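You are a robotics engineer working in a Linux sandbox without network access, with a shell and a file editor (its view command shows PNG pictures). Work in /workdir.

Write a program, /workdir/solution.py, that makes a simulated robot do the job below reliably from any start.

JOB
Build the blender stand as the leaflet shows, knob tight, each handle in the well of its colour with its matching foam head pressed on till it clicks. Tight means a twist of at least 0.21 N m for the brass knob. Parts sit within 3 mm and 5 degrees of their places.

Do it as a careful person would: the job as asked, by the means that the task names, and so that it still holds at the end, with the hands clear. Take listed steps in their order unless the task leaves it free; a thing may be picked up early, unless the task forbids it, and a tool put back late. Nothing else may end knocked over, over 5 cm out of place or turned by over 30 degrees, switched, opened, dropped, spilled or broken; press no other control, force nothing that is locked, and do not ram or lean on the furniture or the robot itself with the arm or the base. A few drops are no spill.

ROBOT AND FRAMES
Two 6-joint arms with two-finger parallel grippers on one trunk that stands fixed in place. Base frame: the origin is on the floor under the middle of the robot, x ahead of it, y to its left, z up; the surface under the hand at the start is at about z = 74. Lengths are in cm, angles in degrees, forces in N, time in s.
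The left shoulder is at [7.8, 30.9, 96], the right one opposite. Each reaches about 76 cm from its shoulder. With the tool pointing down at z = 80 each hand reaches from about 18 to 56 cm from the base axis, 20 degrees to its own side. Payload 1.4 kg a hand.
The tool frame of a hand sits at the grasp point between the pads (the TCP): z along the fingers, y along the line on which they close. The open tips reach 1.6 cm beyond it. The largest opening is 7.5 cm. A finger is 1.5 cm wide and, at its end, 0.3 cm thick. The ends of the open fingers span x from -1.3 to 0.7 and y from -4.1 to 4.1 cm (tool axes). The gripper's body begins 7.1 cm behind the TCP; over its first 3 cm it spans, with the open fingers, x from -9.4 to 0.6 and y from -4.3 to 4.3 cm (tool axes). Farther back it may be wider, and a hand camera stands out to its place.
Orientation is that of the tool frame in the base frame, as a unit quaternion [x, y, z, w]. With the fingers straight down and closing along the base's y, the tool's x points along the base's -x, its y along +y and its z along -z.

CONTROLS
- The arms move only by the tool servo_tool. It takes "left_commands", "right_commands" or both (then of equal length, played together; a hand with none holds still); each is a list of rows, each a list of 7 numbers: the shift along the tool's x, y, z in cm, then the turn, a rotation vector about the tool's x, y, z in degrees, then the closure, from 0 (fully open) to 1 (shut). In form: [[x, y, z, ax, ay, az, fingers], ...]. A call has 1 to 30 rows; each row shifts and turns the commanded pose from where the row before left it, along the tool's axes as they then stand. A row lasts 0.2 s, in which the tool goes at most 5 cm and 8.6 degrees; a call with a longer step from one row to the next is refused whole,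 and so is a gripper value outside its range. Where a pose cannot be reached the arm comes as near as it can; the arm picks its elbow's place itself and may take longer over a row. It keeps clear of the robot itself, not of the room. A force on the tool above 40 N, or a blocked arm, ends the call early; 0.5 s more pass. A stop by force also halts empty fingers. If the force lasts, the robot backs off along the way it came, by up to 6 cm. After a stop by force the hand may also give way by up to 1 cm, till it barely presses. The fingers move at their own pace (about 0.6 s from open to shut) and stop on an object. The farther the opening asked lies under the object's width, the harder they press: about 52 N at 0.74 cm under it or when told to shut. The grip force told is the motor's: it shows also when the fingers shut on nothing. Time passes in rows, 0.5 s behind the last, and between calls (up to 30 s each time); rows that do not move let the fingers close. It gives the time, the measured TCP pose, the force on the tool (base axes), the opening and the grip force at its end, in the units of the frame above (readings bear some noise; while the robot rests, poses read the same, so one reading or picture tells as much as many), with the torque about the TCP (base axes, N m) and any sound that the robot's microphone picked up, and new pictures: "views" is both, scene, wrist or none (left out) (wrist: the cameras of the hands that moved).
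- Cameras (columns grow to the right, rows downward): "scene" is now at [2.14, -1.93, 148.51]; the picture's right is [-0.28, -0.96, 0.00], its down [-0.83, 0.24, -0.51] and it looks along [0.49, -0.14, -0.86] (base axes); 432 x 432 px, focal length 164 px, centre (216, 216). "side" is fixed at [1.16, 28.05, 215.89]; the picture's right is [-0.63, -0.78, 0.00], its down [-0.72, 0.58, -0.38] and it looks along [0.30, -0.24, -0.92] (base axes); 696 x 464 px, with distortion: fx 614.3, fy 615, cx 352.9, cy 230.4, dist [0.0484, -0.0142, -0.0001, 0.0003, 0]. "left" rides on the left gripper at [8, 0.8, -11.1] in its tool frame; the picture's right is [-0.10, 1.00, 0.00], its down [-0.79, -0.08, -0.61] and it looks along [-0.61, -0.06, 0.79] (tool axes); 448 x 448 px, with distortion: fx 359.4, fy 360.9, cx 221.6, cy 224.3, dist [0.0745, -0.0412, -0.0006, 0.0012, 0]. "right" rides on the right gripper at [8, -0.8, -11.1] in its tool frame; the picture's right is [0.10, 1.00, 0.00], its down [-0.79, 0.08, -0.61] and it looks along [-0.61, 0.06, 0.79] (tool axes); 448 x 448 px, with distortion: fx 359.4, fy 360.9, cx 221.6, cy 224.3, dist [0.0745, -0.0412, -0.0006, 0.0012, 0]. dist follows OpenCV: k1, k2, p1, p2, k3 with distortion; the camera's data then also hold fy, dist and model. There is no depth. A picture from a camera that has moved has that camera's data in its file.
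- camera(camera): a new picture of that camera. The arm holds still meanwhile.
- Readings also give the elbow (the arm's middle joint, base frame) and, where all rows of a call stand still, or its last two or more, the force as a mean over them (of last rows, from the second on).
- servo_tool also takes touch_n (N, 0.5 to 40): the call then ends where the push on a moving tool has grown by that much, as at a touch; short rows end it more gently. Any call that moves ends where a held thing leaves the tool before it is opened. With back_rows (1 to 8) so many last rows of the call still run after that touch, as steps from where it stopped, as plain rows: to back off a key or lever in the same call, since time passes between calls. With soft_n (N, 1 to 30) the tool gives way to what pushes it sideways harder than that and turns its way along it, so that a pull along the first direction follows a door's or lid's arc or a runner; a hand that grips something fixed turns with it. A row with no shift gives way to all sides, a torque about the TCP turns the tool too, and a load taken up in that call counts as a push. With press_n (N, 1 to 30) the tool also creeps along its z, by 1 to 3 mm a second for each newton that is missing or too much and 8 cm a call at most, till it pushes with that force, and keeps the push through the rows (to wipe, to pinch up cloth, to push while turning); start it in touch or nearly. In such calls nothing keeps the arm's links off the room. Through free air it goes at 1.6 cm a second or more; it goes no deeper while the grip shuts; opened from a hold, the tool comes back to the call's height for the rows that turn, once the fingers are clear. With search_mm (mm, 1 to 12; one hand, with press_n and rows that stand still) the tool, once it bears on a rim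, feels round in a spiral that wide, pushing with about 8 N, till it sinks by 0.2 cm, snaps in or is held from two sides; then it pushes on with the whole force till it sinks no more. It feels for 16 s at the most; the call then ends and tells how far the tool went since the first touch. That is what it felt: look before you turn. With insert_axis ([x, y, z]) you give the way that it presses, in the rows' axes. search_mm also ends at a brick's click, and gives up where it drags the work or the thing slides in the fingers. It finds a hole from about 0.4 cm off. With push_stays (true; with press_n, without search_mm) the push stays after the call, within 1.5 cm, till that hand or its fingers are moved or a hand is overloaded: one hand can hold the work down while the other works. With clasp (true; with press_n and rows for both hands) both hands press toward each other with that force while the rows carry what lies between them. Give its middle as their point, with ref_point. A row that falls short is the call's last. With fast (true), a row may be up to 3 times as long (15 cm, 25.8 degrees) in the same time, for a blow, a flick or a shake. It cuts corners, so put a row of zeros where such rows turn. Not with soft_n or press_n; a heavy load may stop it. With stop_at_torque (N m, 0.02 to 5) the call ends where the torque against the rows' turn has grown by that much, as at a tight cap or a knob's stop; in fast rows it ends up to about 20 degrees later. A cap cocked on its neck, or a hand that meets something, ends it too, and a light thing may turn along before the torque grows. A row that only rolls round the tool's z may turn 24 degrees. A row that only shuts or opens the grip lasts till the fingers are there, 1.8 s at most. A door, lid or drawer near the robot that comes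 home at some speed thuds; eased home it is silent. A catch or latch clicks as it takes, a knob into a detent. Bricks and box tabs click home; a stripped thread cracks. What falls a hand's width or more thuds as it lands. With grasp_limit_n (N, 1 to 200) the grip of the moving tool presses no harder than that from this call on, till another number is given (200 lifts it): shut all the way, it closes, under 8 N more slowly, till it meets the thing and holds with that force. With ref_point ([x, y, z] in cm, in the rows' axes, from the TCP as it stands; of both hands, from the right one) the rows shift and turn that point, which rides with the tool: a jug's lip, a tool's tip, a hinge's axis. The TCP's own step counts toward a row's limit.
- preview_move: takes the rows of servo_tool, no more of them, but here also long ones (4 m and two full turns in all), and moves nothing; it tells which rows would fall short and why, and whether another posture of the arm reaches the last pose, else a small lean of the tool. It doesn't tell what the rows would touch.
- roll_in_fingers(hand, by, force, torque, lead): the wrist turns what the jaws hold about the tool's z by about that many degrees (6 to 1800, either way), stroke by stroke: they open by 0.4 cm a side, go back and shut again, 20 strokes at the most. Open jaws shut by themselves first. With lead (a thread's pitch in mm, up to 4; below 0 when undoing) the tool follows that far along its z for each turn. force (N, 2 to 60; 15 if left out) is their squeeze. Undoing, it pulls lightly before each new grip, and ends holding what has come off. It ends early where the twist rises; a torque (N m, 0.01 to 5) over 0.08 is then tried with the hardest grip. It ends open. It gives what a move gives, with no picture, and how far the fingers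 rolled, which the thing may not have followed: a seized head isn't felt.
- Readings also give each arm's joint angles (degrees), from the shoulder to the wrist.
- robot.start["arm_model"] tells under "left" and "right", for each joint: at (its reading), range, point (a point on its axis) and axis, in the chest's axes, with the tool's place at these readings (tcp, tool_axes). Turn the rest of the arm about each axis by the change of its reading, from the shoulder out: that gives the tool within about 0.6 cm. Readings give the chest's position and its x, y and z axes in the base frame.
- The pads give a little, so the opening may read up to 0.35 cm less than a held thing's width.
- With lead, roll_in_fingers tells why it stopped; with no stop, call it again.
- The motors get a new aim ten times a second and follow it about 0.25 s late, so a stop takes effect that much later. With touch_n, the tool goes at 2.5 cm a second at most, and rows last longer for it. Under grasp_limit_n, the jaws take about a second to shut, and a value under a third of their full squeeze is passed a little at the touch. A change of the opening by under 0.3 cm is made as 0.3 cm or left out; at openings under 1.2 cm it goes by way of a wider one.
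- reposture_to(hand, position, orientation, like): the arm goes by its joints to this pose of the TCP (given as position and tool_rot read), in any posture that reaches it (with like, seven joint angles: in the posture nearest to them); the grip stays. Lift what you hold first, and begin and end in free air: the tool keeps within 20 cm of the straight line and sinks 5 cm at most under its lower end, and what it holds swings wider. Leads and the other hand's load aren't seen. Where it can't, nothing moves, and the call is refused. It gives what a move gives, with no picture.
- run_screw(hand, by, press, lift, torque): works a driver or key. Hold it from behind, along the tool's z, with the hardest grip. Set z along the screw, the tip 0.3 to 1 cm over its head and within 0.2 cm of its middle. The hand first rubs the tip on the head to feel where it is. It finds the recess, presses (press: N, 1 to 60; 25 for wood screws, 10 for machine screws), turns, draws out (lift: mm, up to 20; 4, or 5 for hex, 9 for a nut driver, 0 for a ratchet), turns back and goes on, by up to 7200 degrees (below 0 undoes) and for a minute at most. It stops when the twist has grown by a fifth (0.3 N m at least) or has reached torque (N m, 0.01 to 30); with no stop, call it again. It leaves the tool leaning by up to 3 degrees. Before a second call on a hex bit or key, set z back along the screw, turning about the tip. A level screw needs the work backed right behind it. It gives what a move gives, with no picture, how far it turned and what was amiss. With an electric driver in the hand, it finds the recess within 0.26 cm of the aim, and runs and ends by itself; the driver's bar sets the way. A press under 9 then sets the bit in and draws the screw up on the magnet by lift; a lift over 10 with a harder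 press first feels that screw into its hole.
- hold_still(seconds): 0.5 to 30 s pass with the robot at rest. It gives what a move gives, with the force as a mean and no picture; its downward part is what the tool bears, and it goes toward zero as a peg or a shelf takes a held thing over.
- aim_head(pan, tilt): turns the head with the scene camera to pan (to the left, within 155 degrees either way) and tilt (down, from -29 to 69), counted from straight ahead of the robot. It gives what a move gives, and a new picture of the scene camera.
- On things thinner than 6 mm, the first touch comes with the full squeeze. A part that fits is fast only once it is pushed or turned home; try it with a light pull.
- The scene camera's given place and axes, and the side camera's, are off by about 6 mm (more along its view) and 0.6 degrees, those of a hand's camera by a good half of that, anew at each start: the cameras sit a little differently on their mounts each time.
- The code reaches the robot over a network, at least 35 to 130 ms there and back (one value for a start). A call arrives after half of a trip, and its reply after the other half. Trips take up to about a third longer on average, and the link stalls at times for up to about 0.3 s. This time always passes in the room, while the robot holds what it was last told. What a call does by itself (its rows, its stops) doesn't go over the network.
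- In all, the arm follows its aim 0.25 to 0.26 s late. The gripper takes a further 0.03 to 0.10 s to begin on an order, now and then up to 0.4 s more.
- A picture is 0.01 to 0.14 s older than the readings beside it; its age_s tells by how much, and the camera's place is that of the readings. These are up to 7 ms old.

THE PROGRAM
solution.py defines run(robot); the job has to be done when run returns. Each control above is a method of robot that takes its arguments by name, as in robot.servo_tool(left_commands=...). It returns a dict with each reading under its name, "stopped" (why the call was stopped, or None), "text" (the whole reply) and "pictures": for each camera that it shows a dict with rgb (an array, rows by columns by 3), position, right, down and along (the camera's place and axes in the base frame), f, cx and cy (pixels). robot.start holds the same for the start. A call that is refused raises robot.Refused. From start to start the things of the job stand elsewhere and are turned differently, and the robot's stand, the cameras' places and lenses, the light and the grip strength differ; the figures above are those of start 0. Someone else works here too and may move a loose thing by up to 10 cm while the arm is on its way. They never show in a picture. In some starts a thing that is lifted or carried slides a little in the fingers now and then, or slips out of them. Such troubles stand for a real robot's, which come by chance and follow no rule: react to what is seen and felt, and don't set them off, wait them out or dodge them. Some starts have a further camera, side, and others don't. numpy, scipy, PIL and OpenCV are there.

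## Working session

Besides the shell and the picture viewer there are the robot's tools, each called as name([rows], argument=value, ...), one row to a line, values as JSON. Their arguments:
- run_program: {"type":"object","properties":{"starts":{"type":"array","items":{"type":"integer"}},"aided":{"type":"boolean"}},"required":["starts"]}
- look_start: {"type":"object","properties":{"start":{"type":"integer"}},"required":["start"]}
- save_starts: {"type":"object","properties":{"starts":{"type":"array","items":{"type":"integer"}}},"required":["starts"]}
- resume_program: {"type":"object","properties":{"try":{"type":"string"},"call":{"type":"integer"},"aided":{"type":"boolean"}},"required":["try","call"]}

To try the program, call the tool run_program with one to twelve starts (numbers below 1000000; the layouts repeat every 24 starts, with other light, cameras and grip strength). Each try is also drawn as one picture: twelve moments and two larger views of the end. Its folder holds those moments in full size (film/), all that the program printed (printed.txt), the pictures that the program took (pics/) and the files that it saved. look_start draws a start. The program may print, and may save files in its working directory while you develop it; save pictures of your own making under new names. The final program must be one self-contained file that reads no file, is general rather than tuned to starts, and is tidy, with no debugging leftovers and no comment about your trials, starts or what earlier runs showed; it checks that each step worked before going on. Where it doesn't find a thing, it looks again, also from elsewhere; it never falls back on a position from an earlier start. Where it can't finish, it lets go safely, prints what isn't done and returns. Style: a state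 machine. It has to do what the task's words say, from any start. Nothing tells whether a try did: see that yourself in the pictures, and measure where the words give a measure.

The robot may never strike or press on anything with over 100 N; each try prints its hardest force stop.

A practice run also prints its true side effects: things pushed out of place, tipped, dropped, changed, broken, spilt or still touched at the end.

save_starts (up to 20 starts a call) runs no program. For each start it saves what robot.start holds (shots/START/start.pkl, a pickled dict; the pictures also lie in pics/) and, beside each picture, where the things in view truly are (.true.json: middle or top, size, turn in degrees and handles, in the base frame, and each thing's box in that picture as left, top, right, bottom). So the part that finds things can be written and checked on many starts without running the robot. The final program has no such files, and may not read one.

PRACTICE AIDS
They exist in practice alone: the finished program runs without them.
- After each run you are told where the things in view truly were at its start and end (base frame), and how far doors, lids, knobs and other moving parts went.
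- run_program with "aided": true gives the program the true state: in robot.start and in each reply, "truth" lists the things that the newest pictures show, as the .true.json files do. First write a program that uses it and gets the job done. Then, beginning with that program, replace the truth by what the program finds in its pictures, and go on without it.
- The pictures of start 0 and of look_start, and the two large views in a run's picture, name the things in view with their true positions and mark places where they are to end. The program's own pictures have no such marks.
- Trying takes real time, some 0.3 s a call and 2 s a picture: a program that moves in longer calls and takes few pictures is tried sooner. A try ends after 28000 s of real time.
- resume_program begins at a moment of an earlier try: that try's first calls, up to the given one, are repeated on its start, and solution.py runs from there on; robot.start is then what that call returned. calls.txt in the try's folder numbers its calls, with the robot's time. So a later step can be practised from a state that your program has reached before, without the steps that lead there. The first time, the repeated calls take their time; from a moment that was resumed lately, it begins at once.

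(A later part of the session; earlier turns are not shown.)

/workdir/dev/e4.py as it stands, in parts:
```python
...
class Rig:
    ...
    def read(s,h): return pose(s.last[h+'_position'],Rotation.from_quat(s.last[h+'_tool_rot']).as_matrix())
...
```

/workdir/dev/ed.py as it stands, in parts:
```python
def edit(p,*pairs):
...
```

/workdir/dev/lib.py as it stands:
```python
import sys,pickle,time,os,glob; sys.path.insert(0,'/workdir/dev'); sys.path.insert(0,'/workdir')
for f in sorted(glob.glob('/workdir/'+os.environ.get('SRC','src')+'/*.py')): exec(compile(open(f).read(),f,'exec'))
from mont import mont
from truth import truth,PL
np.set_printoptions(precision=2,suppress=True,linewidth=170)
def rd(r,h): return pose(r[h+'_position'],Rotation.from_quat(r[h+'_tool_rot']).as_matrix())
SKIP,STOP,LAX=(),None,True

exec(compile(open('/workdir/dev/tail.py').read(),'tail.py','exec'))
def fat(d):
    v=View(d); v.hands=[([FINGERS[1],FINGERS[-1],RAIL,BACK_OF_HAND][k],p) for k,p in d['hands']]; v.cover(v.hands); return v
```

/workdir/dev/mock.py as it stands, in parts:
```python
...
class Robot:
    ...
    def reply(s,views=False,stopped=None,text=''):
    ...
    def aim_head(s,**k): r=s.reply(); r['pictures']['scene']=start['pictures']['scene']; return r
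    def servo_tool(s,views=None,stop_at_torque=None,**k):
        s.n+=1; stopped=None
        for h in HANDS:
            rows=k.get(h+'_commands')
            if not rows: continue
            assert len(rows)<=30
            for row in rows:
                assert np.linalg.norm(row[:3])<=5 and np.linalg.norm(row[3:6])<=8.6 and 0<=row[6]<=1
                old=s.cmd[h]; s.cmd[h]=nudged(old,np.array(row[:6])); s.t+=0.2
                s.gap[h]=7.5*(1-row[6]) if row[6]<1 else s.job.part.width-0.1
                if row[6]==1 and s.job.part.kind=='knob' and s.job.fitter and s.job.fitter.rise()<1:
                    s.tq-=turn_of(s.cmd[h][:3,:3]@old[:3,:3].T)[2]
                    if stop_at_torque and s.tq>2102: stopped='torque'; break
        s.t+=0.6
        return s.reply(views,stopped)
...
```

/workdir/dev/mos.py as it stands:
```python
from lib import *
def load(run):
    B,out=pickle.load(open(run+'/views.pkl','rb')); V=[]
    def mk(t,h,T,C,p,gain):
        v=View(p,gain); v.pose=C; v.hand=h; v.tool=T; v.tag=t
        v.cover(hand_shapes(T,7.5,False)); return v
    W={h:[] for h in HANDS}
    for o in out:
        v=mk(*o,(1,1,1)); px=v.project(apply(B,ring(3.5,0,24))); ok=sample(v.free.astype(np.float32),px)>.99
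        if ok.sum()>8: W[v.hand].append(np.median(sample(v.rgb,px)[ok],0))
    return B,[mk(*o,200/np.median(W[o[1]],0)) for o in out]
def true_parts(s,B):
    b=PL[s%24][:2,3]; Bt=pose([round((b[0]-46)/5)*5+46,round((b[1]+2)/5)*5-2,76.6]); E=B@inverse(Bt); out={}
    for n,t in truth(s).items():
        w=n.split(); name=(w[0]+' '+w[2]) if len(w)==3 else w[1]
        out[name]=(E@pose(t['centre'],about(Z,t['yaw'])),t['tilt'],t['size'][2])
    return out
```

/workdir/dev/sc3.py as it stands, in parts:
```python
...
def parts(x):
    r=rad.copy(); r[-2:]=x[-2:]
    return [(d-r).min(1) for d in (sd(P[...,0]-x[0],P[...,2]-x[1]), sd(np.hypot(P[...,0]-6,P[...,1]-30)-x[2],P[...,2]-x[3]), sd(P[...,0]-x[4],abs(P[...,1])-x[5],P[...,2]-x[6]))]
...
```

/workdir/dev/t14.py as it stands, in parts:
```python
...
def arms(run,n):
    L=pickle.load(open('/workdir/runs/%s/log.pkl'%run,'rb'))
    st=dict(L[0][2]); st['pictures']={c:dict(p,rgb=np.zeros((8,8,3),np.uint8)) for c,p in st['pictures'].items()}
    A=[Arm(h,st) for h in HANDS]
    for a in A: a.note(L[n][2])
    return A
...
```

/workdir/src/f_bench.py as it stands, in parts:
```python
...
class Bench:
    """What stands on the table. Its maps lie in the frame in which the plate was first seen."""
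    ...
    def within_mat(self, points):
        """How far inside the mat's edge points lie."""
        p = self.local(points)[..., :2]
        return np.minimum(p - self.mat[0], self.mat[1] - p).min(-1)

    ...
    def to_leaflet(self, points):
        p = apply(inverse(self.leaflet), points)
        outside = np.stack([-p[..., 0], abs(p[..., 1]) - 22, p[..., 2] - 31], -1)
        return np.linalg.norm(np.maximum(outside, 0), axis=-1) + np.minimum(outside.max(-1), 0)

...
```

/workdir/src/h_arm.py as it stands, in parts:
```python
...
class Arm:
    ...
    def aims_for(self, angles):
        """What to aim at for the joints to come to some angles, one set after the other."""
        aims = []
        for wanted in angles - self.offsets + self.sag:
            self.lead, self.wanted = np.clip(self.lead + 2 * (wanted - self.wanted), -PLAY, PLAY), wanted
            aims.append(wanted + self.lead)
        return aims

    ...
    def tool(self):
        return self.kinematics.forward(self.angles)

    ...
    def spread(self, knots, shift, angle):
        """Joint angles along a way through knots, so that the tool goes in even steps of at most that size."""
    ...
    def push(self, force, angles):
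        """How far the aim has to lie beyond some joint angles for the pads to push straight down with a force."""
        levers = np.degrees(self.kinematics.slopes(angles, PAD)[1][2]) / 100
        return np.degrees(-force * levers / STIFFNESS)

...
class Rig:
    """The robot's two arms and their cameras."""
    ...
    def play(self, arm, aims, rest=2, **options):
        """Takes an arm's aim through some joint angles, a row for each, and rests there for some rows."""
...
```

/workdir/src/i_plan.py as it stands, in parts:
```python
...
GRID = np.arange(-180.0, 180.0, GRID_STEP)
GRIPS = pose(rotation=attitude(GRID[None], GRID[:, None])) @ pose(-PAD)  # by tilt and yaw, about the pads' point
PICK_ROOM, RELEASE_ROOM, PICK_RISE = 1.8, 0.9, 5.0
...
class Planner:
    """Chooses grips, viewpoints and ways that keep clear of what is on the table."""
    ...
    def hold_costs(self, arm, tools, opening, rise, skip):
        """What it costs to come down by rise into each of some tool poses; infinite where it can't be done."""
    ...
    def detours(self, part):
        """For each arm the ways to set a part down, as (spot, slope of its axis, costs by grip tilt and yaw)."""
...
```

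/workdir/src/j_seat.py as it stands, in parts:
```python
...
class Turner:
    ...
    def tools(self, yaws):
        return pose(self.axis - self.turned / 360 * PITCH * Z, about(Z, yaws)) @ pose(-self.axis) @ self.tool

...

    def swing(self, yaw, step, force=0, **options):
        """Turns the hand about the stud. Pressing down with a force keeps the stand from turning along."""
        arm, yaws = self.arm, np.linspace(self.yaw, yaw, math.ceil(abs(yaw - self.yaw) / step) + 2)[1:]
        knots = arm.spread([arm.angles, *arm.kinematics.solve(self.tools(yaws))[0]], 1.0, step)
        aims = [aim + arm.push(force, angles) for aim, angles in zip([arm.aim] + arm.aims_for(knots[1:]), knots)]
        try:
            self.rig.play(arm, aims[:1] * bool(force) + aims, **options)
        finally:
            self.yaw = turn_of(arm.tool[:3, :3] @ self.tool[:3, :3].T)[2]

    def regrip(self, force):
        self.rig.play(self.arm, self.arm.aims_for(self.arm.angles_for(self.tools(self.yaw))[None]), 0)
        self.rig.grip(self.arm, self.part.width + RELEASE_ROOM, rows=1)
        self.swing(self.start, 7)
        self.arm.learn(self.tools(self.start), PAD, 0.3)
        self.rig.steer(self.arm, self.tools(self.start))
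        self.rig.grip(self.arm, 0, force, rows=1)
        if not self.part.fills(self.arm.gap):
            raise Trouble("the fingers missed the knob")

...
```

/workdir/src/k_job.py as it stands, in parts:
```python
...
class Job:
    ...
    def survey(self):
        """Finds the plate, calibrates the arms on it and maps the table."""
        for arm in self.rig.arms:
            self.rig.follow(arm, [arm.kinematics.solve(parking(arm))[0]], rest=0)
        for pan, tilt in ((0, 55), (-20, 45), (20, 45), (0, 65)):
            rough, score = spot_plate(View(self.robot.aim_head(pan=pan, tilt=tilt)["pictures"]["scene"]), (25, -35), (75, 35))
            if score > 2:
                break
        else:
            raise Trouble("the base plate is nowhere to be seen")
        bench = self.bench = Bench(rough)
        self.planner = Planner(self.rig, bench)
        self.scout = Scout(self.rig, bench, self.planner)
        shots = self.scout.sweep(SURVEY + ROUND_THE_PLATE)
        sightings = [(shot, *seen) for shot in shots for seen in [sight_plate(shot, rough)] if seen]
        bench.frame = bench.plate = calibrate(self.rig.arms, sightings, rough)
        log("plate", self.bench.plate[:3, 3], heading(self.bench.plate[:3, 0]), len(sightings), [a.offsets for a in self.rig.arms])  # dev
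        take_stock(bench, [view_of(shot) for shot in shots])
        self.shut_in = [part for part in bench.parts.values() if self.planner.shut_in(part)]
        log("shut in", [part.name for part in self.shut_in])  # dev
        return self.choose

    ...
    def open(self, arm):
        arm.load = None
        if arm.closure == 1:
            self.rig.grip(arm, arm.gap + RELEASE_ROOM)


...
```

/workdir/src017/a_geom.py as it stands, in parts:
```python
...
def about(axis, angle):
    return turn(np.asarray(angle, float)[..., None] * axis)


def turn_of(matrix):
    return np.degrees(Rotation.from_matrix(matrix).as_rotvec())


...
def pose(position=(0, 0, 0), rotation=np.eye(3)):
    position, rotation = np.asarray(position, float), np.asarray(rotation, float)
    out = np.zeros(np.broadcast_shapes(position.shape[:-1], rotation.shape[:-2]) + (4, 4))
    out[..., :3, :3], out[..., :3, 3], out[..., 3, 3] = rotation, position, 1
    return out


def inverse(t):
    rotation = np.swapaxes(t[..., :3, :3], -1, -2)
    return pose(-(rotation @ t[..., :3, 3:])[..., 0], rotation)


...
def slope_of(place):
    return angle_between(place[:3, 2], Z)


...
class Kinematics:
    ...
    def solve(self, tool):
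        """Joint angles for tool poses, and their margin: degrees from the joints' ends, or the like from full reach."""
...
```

```bash
cd /workdir/dev; python - <<'EOF'
from ed import edit
edit('k_job.py','if score > 2:','if score > 3:')
edit('j_seat.py',
('    def swing(self, yaw','    def regrip('),
'''    def swing(self, yaw, step, force=0, **options):
        """Turns the hand about the stud. Pressing down with a force keeps the stand from turning along."""
        arm, yaws = self.arm, np.linspace(self.yaw, yaw, math.ceil(abs(yaw - self.yaw) / step) + 2)[1:]
        knots = arm.spread([arm.angles, *arm.kinematics.solve(self.tools(yaws))[0]], 1.0, step)
        aims = [aim + arm.push(force, angles) for aim, angles in zip([arm.aim] + arm.aims_for(knots[1:]), knots)]
        try:
            if force:
                self.rig.play(arm, aims[:1], 0)
            self.rig.play(arm, aims[1:], **options)
        finally:
            self.yaw = turn_of(arm.tool[:3, :3] @ self.tool[:3, :3].T)[2]

''')
p='mock.py'; s=open(p).read()
s=s.replace("    def servo_tool(","    def reposture_to(s,hand,position,orientation,like): s.cmd[hand]=pose(position,Rotation.from_quat(orientation).as_matrix()); return s.reply()\n    def servo_tool(")
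open(p,'w').write(s)
EOF
(python mock.py 0 | tail -5 & python mock.py 13 0.1 | tail -8; wait); cat t3.py
```

```text
Trouble: no free way for the left arm.
Trouble: no free way for the left arm.
Trouble: no free way for the left arm.
Not done: knob, teal handle, blue handle, purple handle, pink handle, red handle, orange handle, yellow handle, green handle, teal head, blue head, purple head, pink head, red head, orange head, yellow head, green head.
sim 953.8000000000652 calls 529 cpu 14.779724597930908
The stand is built.
sim 1771.6000000001354 calls 1069 cpu 26.213492393493652
from mos import *
class R: pass
for s in map(int,sys.argv[1:]):
    r=R(); r.start=pickle.load(open('/workdir/shots/%d/start.pkl'%s,'rb')); rig=Rig(r)
    b0=PL[s][:2,3]; B=pose([round((b0[0]-46)/5)*5+46,round((b0[1]+2)/5)*5-2,76.6]); b=Bench(B); b.clutter=[]
    b.mat=np.array([[-21.5,-34],[12.8,34]]); b.leaflet=B@pose([16.5,0,-2.6],about(Y,30))
    f='/workdir/runs/008_start%d/bench.pkl'%s
    if os.path.exists(f): d=pickle.load(open(f,'rb')); b.leaflet=B@inverse(d['plate'])@d['leaflet']; b.clutter=d['clutter']
    for n,(T,tilt,h) in true_parts(s,B).items():
        if n not in b.parts: continue
        p=b.parts[n]; p.keyed=tilt<25 or not p.square; R_=T[:3,:3]@about(Y,tilt if tilt>35 else 0); p.pose=pose(T[:3,3]-R_[:,2]*p.height/2,R_)
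    P=Planner(rig,b); out=[]; t0=time.time()
    si=[p for p in b.parts.values() if P.shut_in(p)]
    for p in si:
        c=P.pick(p,True); c.arm.load=Load(p,inverse(c.grip)); pl,seat=P.put(c.arm,True); c.arm.load=None; out.append('EARLY %s c%.0f t%.0f'%(p.name,c.cost,angle_between((c.pose@c.grip)[:3,2],-Z))); p.pose=pose(pl[:3,3]*[1,1,0]+[0,0,74.8]) if slope_of(pl)<30 else pl; p.keyed=slope_of(pl)<30 or not p.square
    for n,p in b.parts.items():
        if p.pose is not None:
            try:
                c=P.pick(p)
                if c is None: bl=P.blocker(p); out.append('%s BLOCKED by %s'%(n,bl and bl.name)); p.pose=b.seat(p); continue
                c.arm.load=Load(p,inverse(c.grip)); pl,seat=P.put(c.arm); c.arm.load=None
                T=c.pose@c.grip; tilt=angle_between(T[:3,2],-Z)
                if c.cost>5 or not seat: out.append('%s %s c%.0f t%.0f%s'%(n,c.arm.hand[0],c.cost,tilt,'' if seat else ' DOWN%.0f'%angle_between(pl[:3,2],Z)))
            except Trouble as e: out.append(str(e).upper())
        p.pose=b.seat(p); p.seated=True
    print(s,B[:2,3],'; '.join(out),'%.0fs'%(time.time()-t0),flush=True)
```

```bash
cd /workdir/dev; grep -n "PRINT" /tmp/mock0.txt /tmp/mock13.txt | head -8; for s in 0 13; do grep -q "no free way" /tmp/mock$s.txt && { echo $s; grep -v "  to " /tmp/mock$s.txt | grep -B14 -m1 "no free way" | cut -c1-170; }; done
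```

```text
/tmp/mock0.txt:243:   0 PRINT Trouble: the knob doesn't get tight.
/tmp/mock0.txt:247:   0 PRINT Trouble: no free way for the left arm.
/tmp/mock0.txt:252:   0 PRINT Trouble: no free way for the left arm.
/tmp/mock0.txt:257:   0 PRINT Trouble: no free way for the left arm.
/tmp/mock0.txt:262:   0 PRINT Trouble: no free way for the left arm.
/tmp/mock0.txt:267:   0 PRINT Trouble: no free way for the left arm.
/tmp/mock0.txt:272:   0 PRINT Trouble: no free way for the left arm.
/tmp/mock0.txt:277:   0 PRINT Trouble: no free way for the left arm.
0
   0   stroke 3177.65 False twist 0.08 F [0.00 0.00 64.74] miss [0.07 -0.50 -1.06 1.03 1.71 -0.59] gap 2.86
   0   stroke 3293.28 False twist 0.08 F [0.00 0.00 65.30] miss [0.06 -0.51 -1.09 1.03 1.71 -0.59] gap 2.86
   0   stroke 3408.91 False twist 0.08 F [0.00 0.00 65.85] miss [0.04 -0.51 -1.12 1.03 1.71 -0.59] gap 2.86
   0   stroke 3524.55 False twist 0.08 F [0.00 0.00 66.42] miss [0.03 -0.51 -1.15 1.03 1.71 -0.59] gap 2.86
   0   stroke 3640.18 False twist 0.08 F [0.00 0.00 66.98] miss [0.01 -0.52 -1.17 1.03 1.71 -0.59] gap 2.86
   0   stroke 3755.81 False twist 0.08 F [0.00 0.00 67.55] miss [-0.00 -0.52 -1.20 1.03 1.71 -0.59] gap 2.86
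   0   stroke 3871.45 False twist 0.08 F [0.00 0.00 68.12] miss [-0.01 -0.53 -1.23 1.04 1.71 -0.59] gap 2.86
   0   stroke 3987.08 False twist 0.08 F [0.00 0.00 68.69] miss [-0.03 -0.53 -1.26 1.04 1.71 -0.59] gap 2.86
   0   stroke 4102.71 False twist 0.08 F [0.00 0.00 69.26] miss [-0.04 -0.54 -1.29 1.04 1.71 -0.59] gap 2.86
   0   stroke 4218.35 False twist 0.08 F [0.00 0.00 69.84] miss [-0.06 -0.54 -1.32 1.04 1.71 -0.59] gap 2.86
   0 PRINT Trouble: the knob doesn't get tight.
   0 -- recover knob
   0 -- choose knob
   0 -- locate knob
   0 PRINT Trouble: no free way for the left arm.
```

```bash
cd /workdir/dev; (python t3.py 0 1 2 3 4 5 6 7 8 9 10 11 > /tmp/a.txt & python t3.py 12 13 14 15 16 17 18 19 20 21 22 23 > /tmp/b.txt; wait); cat /tmp/a.txt /tmp/b.txt
```

```text
0 [46. -7.] sleeve l c17 t32 DOWN10 9s
1 [56. -7.] knob l c6 t55; teal handle r c5 t60; orange head r c12 t37 7s
2 [51. -2.] sleeve l c13 t28 DOWN10; green handle l c8 t40 7s
3 [51. -7.] green handle r c7 t60 3s
4 [46. -7.] teal handle l c5 t15 3s
5 [46. -7.]  3s
6 [56. -2.] teal handle r c5 t60 2s
7 [46.  3.]  3s
8 [61. -2.] knob l c5 t45; teal handle l c10 t75 3s
9 [51.  3.] knob l c8 t20 3s
10 [51.  8.]  3s
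11 [51. -2.] yellow head BLOCKED by None 8s
12 [46.  3.]  3s
13 [ 46. -12.]  4s
14 [51. -2.] spacer l c6 t35; sleeve l c27 t44 DOWN90; knob l c6 t15 DOWN0; green handle r c5 t60 11s
15 [56. -2.] knob BLOCKED by blue handle; teal handle l c15 t40 DOWN90 14s
16 [61.  8.] knob BLOCKED by yellow handle; teal handle l c24 t50 DOWN0; green handle r c5 t60; orange head BLOCKED by None; green head r c5 t55 16s
17 [ 46. -12.] spacer r c6 t35; sleeve r c7 t42 DOWN0; knob l c6 t30 8s
18 [46. -2.]  4s
19 [51. -7.] spacer l c8 t15 DOWN0; knob l c8 t30 6s
20 [51.  3.]  3s
21 [46. -7.]  3s
22 [ 56. -12.] EARLY yellow head c11 t40 7s
23 [46. -7.]  3s
```

```bash
cd /workdir/dev; cat > t30.py <<'EOF'
from mos import *
class R: pass
def setup(s):
    r=R(); r.start=pickle.load(open('/workdir/shots/%d/start.pkl'%s,'rb')); rig=Rig(r)
    b0=PL[s][:2,3]; B=pose([round((b0[0]-46)/5)*5+46,round((b0[1]+2)/5)*5-2,76.6]); b=Bench(B); b.clutter=[]
    b.mat=np.array([[-21.5,-34],[12.8,34]]); b.leaflet=B@pose([16.5,0,-2.6],about(Y,30))
    f='/workdir/runs/008_start%d/bench.pkl'%s
    if os.path.exists(f): d=pickle.load(open(f,'rb')); b.leaflet=B@inverse(d['plate'])@d['leaflet']; b.clutter=d['clutter']
    for n,(T,tilt,h) in true_parts(s,B).items():
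        if n not in b.parts: continue
        p=b.parts[n]; p.keyed=tilt<25 or not p.square; R_=T[:3,:3]@about(Y,tilt if tilt>35 else 0); p.pose=pose(T[:3,3]-R_[:,2]*p.height/2,R_)
    return rig,b,Planner(rig,b)
if __name__=='__main__':
  for s,n in ((11,'yellow head'),(16,'orange head')):
    rig,b,P=setup(s); p=b.parts[n]; print(s,p.middle,slope_of(p.pose),b.within_mat(p.middle),b.to_leaflet(p.middle),[(o.name,o.middle) for o in b.parts.values() if o.pose is not None and o is not p and np.linalg.norm(o.middle-p.middle)<12])
    for arm in rig.arms:
        tools=p.pose@pose(p.grip*Z)@GRIPS
        c=P.hold_costs(arm,tools,p.width+PICK_ROOM,PICK_RISE,(n,)); m=arm.kinematics.solve(tools)[1]
        print(arm.hand,'margin',[(int(t),round(x,1)) for t,x in zip(GRID,m.max(1)) if -12<x<8][:24])
        print(arm.hand,'pick',[(int(t),round(x,1)) for t,x in zip(GRID,c.min(1)) if np.isfinite(x)])
        ways=P.detours(p)[arm]; on=np.min([t.min(1) for _,_,t in ways],0)
        print(arm.hand,'onward',[(int(t),round(x,1)) for t,x in zip(GRID,on) if np.isfinite(x) and abs(t)>80])
  print(rig.arms[0].kinematics.limits)
EOF
python t30.py | sed 's/np.float64//g' | cut -c1-700
```

```text
11 [68.  -6.8 75.2] 173.0 -4.199999999999999 1.1336946330592994 []
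left margin [(-135, (-9.9)), (-130, (-3.6)), (-125, (2.0)), (-120, (6.7)), (-80, (4.1)), (-75, (-1.1)), (-70, (-7.1))]
left pick []
left onward [(-140, (19.3)), (-135, (17.4)), (-130, (17.2)), (-125, (16.4)), (-120, (16.2)), (-115, (16.1)), (-110, (15.7)), (-105, (15.7)), (-100, (15.7)), (-95, (15.8)), (-90, (15.7)), (-85, (15.1)), (85, (15.4)), (90, (15.5)), (95, (15.3)), (100, (15.3)), (105, (15.3)), (110, (15.3)), (115, (15.3)), (120, (15.3)), (125, (15.3)), (130, (15.5)), (135, (15.7)), (140, (16.0)), (145, (16.3)), (150, (17.0)), (155, (17.3)), (160, (21.9))]
right margin [(-145, (-10.1)), (-140, (-2.0)), (-135, (5.6)), (-70, (5.6)), (-65, (2.4)), (-60, (-0.4)), (-55, (-3.7)), (-50, (-9.7)), (110, (-9.9)), (115, (-6.3)), (120, (-7.0)), (125, (-8.2)), (130, (-7.1)), (135, (-6.1)), (140, (-7.6)), (145, (-10.7)), (150, (-10.8))]
right pick []
right onward [(-140, (19.3)), (-135, (17.4)), (-130, (17.3)), (-125, (16.4)), (-120, (15.9)), (-115, (15.7)), (-110, (14.9)), (-105, (14.7)), (-100, (14.5)), (-95, (14.6)), (-90, (14.8)), (-85, (14.6)), (85, (14.0)), (90, (14.2)), (95, (14.0)), (100, (13.9)), (105, (13.9)), (110, (14.0)), (115, (14.1)), (120, (14.2)), (125, (14.3)), (130, (14.5)), (135, (14.9)), (140, (15.3)), (145, (15.7)), (150, (16.3)), (155, (16.7)), (160, (21.6))]
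16 [73.9 -4.  75.9] 0.0 -0.10000000000000497 4.779742850738117 []
left margin [(65, (-8.6)), (70, (-4.9)), (75, (-2.1)), (80, (-0.5)), (85, (-0.0)), (90, (-0.7)), (95, (-2.6)), (100, (-5.5)), (105, (-9.5))]
left pick []
left onward [(-140, (22.3)), (-135, (21.9)), (-130, (21.3)), (-125, (20.9)), (-120, (21.6)), (-115, (21.6)), (-110, (22.1)), (-105, (22.3)), (-100, (22.8)), (-95, (23.3)), (-90, (20.4)), (-85, (17.6)), (85, (17.7)), (90, (18.3)), (95, (16.5)), (100, (16.2)), (105, (15.5)), (110, (15.2)), (115, (15.2)), (120, (14.7)), (125, (14.3)), (130, (14.2)), (135, (14.3)), (140, (14.6)), (145, (14.9)), (150, (15.6)), (155, (15.9)), (160, (20.5))]
right margin [(55, (-6.1)), (60, (-0.5)), (65, (4.2)), (70, (7.9)), (100, (6.4)), (105, (2.2)), (110, (-2.9)), (115, (-8.9))]
right pick []
right onward [(-140, (18.2)), (-135, (17.0)), (-130, (16.6)), (-125, (16.0)), (-120, (15.6)), (-115, (15.5)), (-110, (15.5)), (-105, (15.5)), (-100, (15.5)), (-95, (15.7)), (-90, (15.9)), (-85, (15.8)), (85, (14.7)), (90, (15.0)), (95, (14.8)), (100, (14.8)), (105, (14.9)), (110, (15.0)), (115, (15.2)), (120, (15.4)), (125, (15.6)), (130, (15.8)), (135, (16.0)), (140, (16.3)), (145, (16.6)), (150, (17.3)), (155, (17.6)), (160, (22.2))]
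[[-173.  -88.    2.  -88.  -88. -118.]
 [ 148.  118.  175.   88.   88.  118.]]
```

```bash
cd /workdir && ls && wc -l src/*.py && cat build.py && ls dev
```

```text
build.py
dev
dhov.pkl
k16.pkl
k17.pkl
lg.sh
mont.py
pics
runs
shots
solution.py
src
src016
src017
start0
sv
up.py
v
   195 src/a_geom.py
   134 src/b_view.py
   187 src/c_fit.py
    31 src/d_hand.py
   178 src/e_parts.py
   170 src/f_bench.py
   203 src/g_find.py
   127 src/g_measure.py
   276 src/h_arm.py
   259 src/i_plan.py
   146 src/j_scout.py
   251 src/j_seat.py
   285 src/k_job.py
  2442 total
import sys,glob,re
# build.py final | build.py dev [extra python lines...]
src=''.join(open(f).read() for f in sorted(glob.glob('/workdir/src/*.py')))
if sys.argv[1]=='final': out=''.join(l for l in src.splitlines(True) if not l.rstrip().endswith('# dev'))
else: out=src+'\nSKIP,STOP,LAX=(),None,False\n'+open('/workdir/dev/tail.py').read()+'\n'+'\n'.join(open(a).read() if a.endswith('.py') else a for a in sys.argv[2:])+'\n'
compile(out,'solution.py','exec'); open('/workdir/solution.py','w').write(out); print(len(out.splitlines()),'lines')
b1.py
b2.py
big.py
cal1.py
cal2.py
cal3.py
cal4.py
cal5.py
core.py
crop.py
dump.py
dumpk.py
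e1.py
e2.py
e3.py
e4.py
e5.py
e6.py
e7.py
ed.py
h1.py
h2.py
h3.py
h4.py
k1.py
k2.py
kin0.py
lib.py
lib0.py
meas1.py
meas2.py
mem.py
mock.py
mos.py
p1.py
pic.py
plates.pkl
plot.py
q1.py
replay.py
rp.py
s1.py
s2.py
sc.py
sc2.py
sc3.py
seq.py
sh.py
slim.py
sum.py
sv.py
t.py
t10.py
t11.py
t12.py
t13.py
t14.py
t15.py
t16.py
t17.py
t18.py
t19.py
t2.py
t20.py
t21.py
t22.py
t23.py
t24.py
t25.py
t26.py
t27.py
t3.py
t30.py
t4.py
t5.py
t6.py
t7.py
tail.py
tcam.py
tk.py
truth.py
tsp.py
vis0.py
w1.py
w2.py
x1.py
x2.py
x3.py
x_repo.py
```

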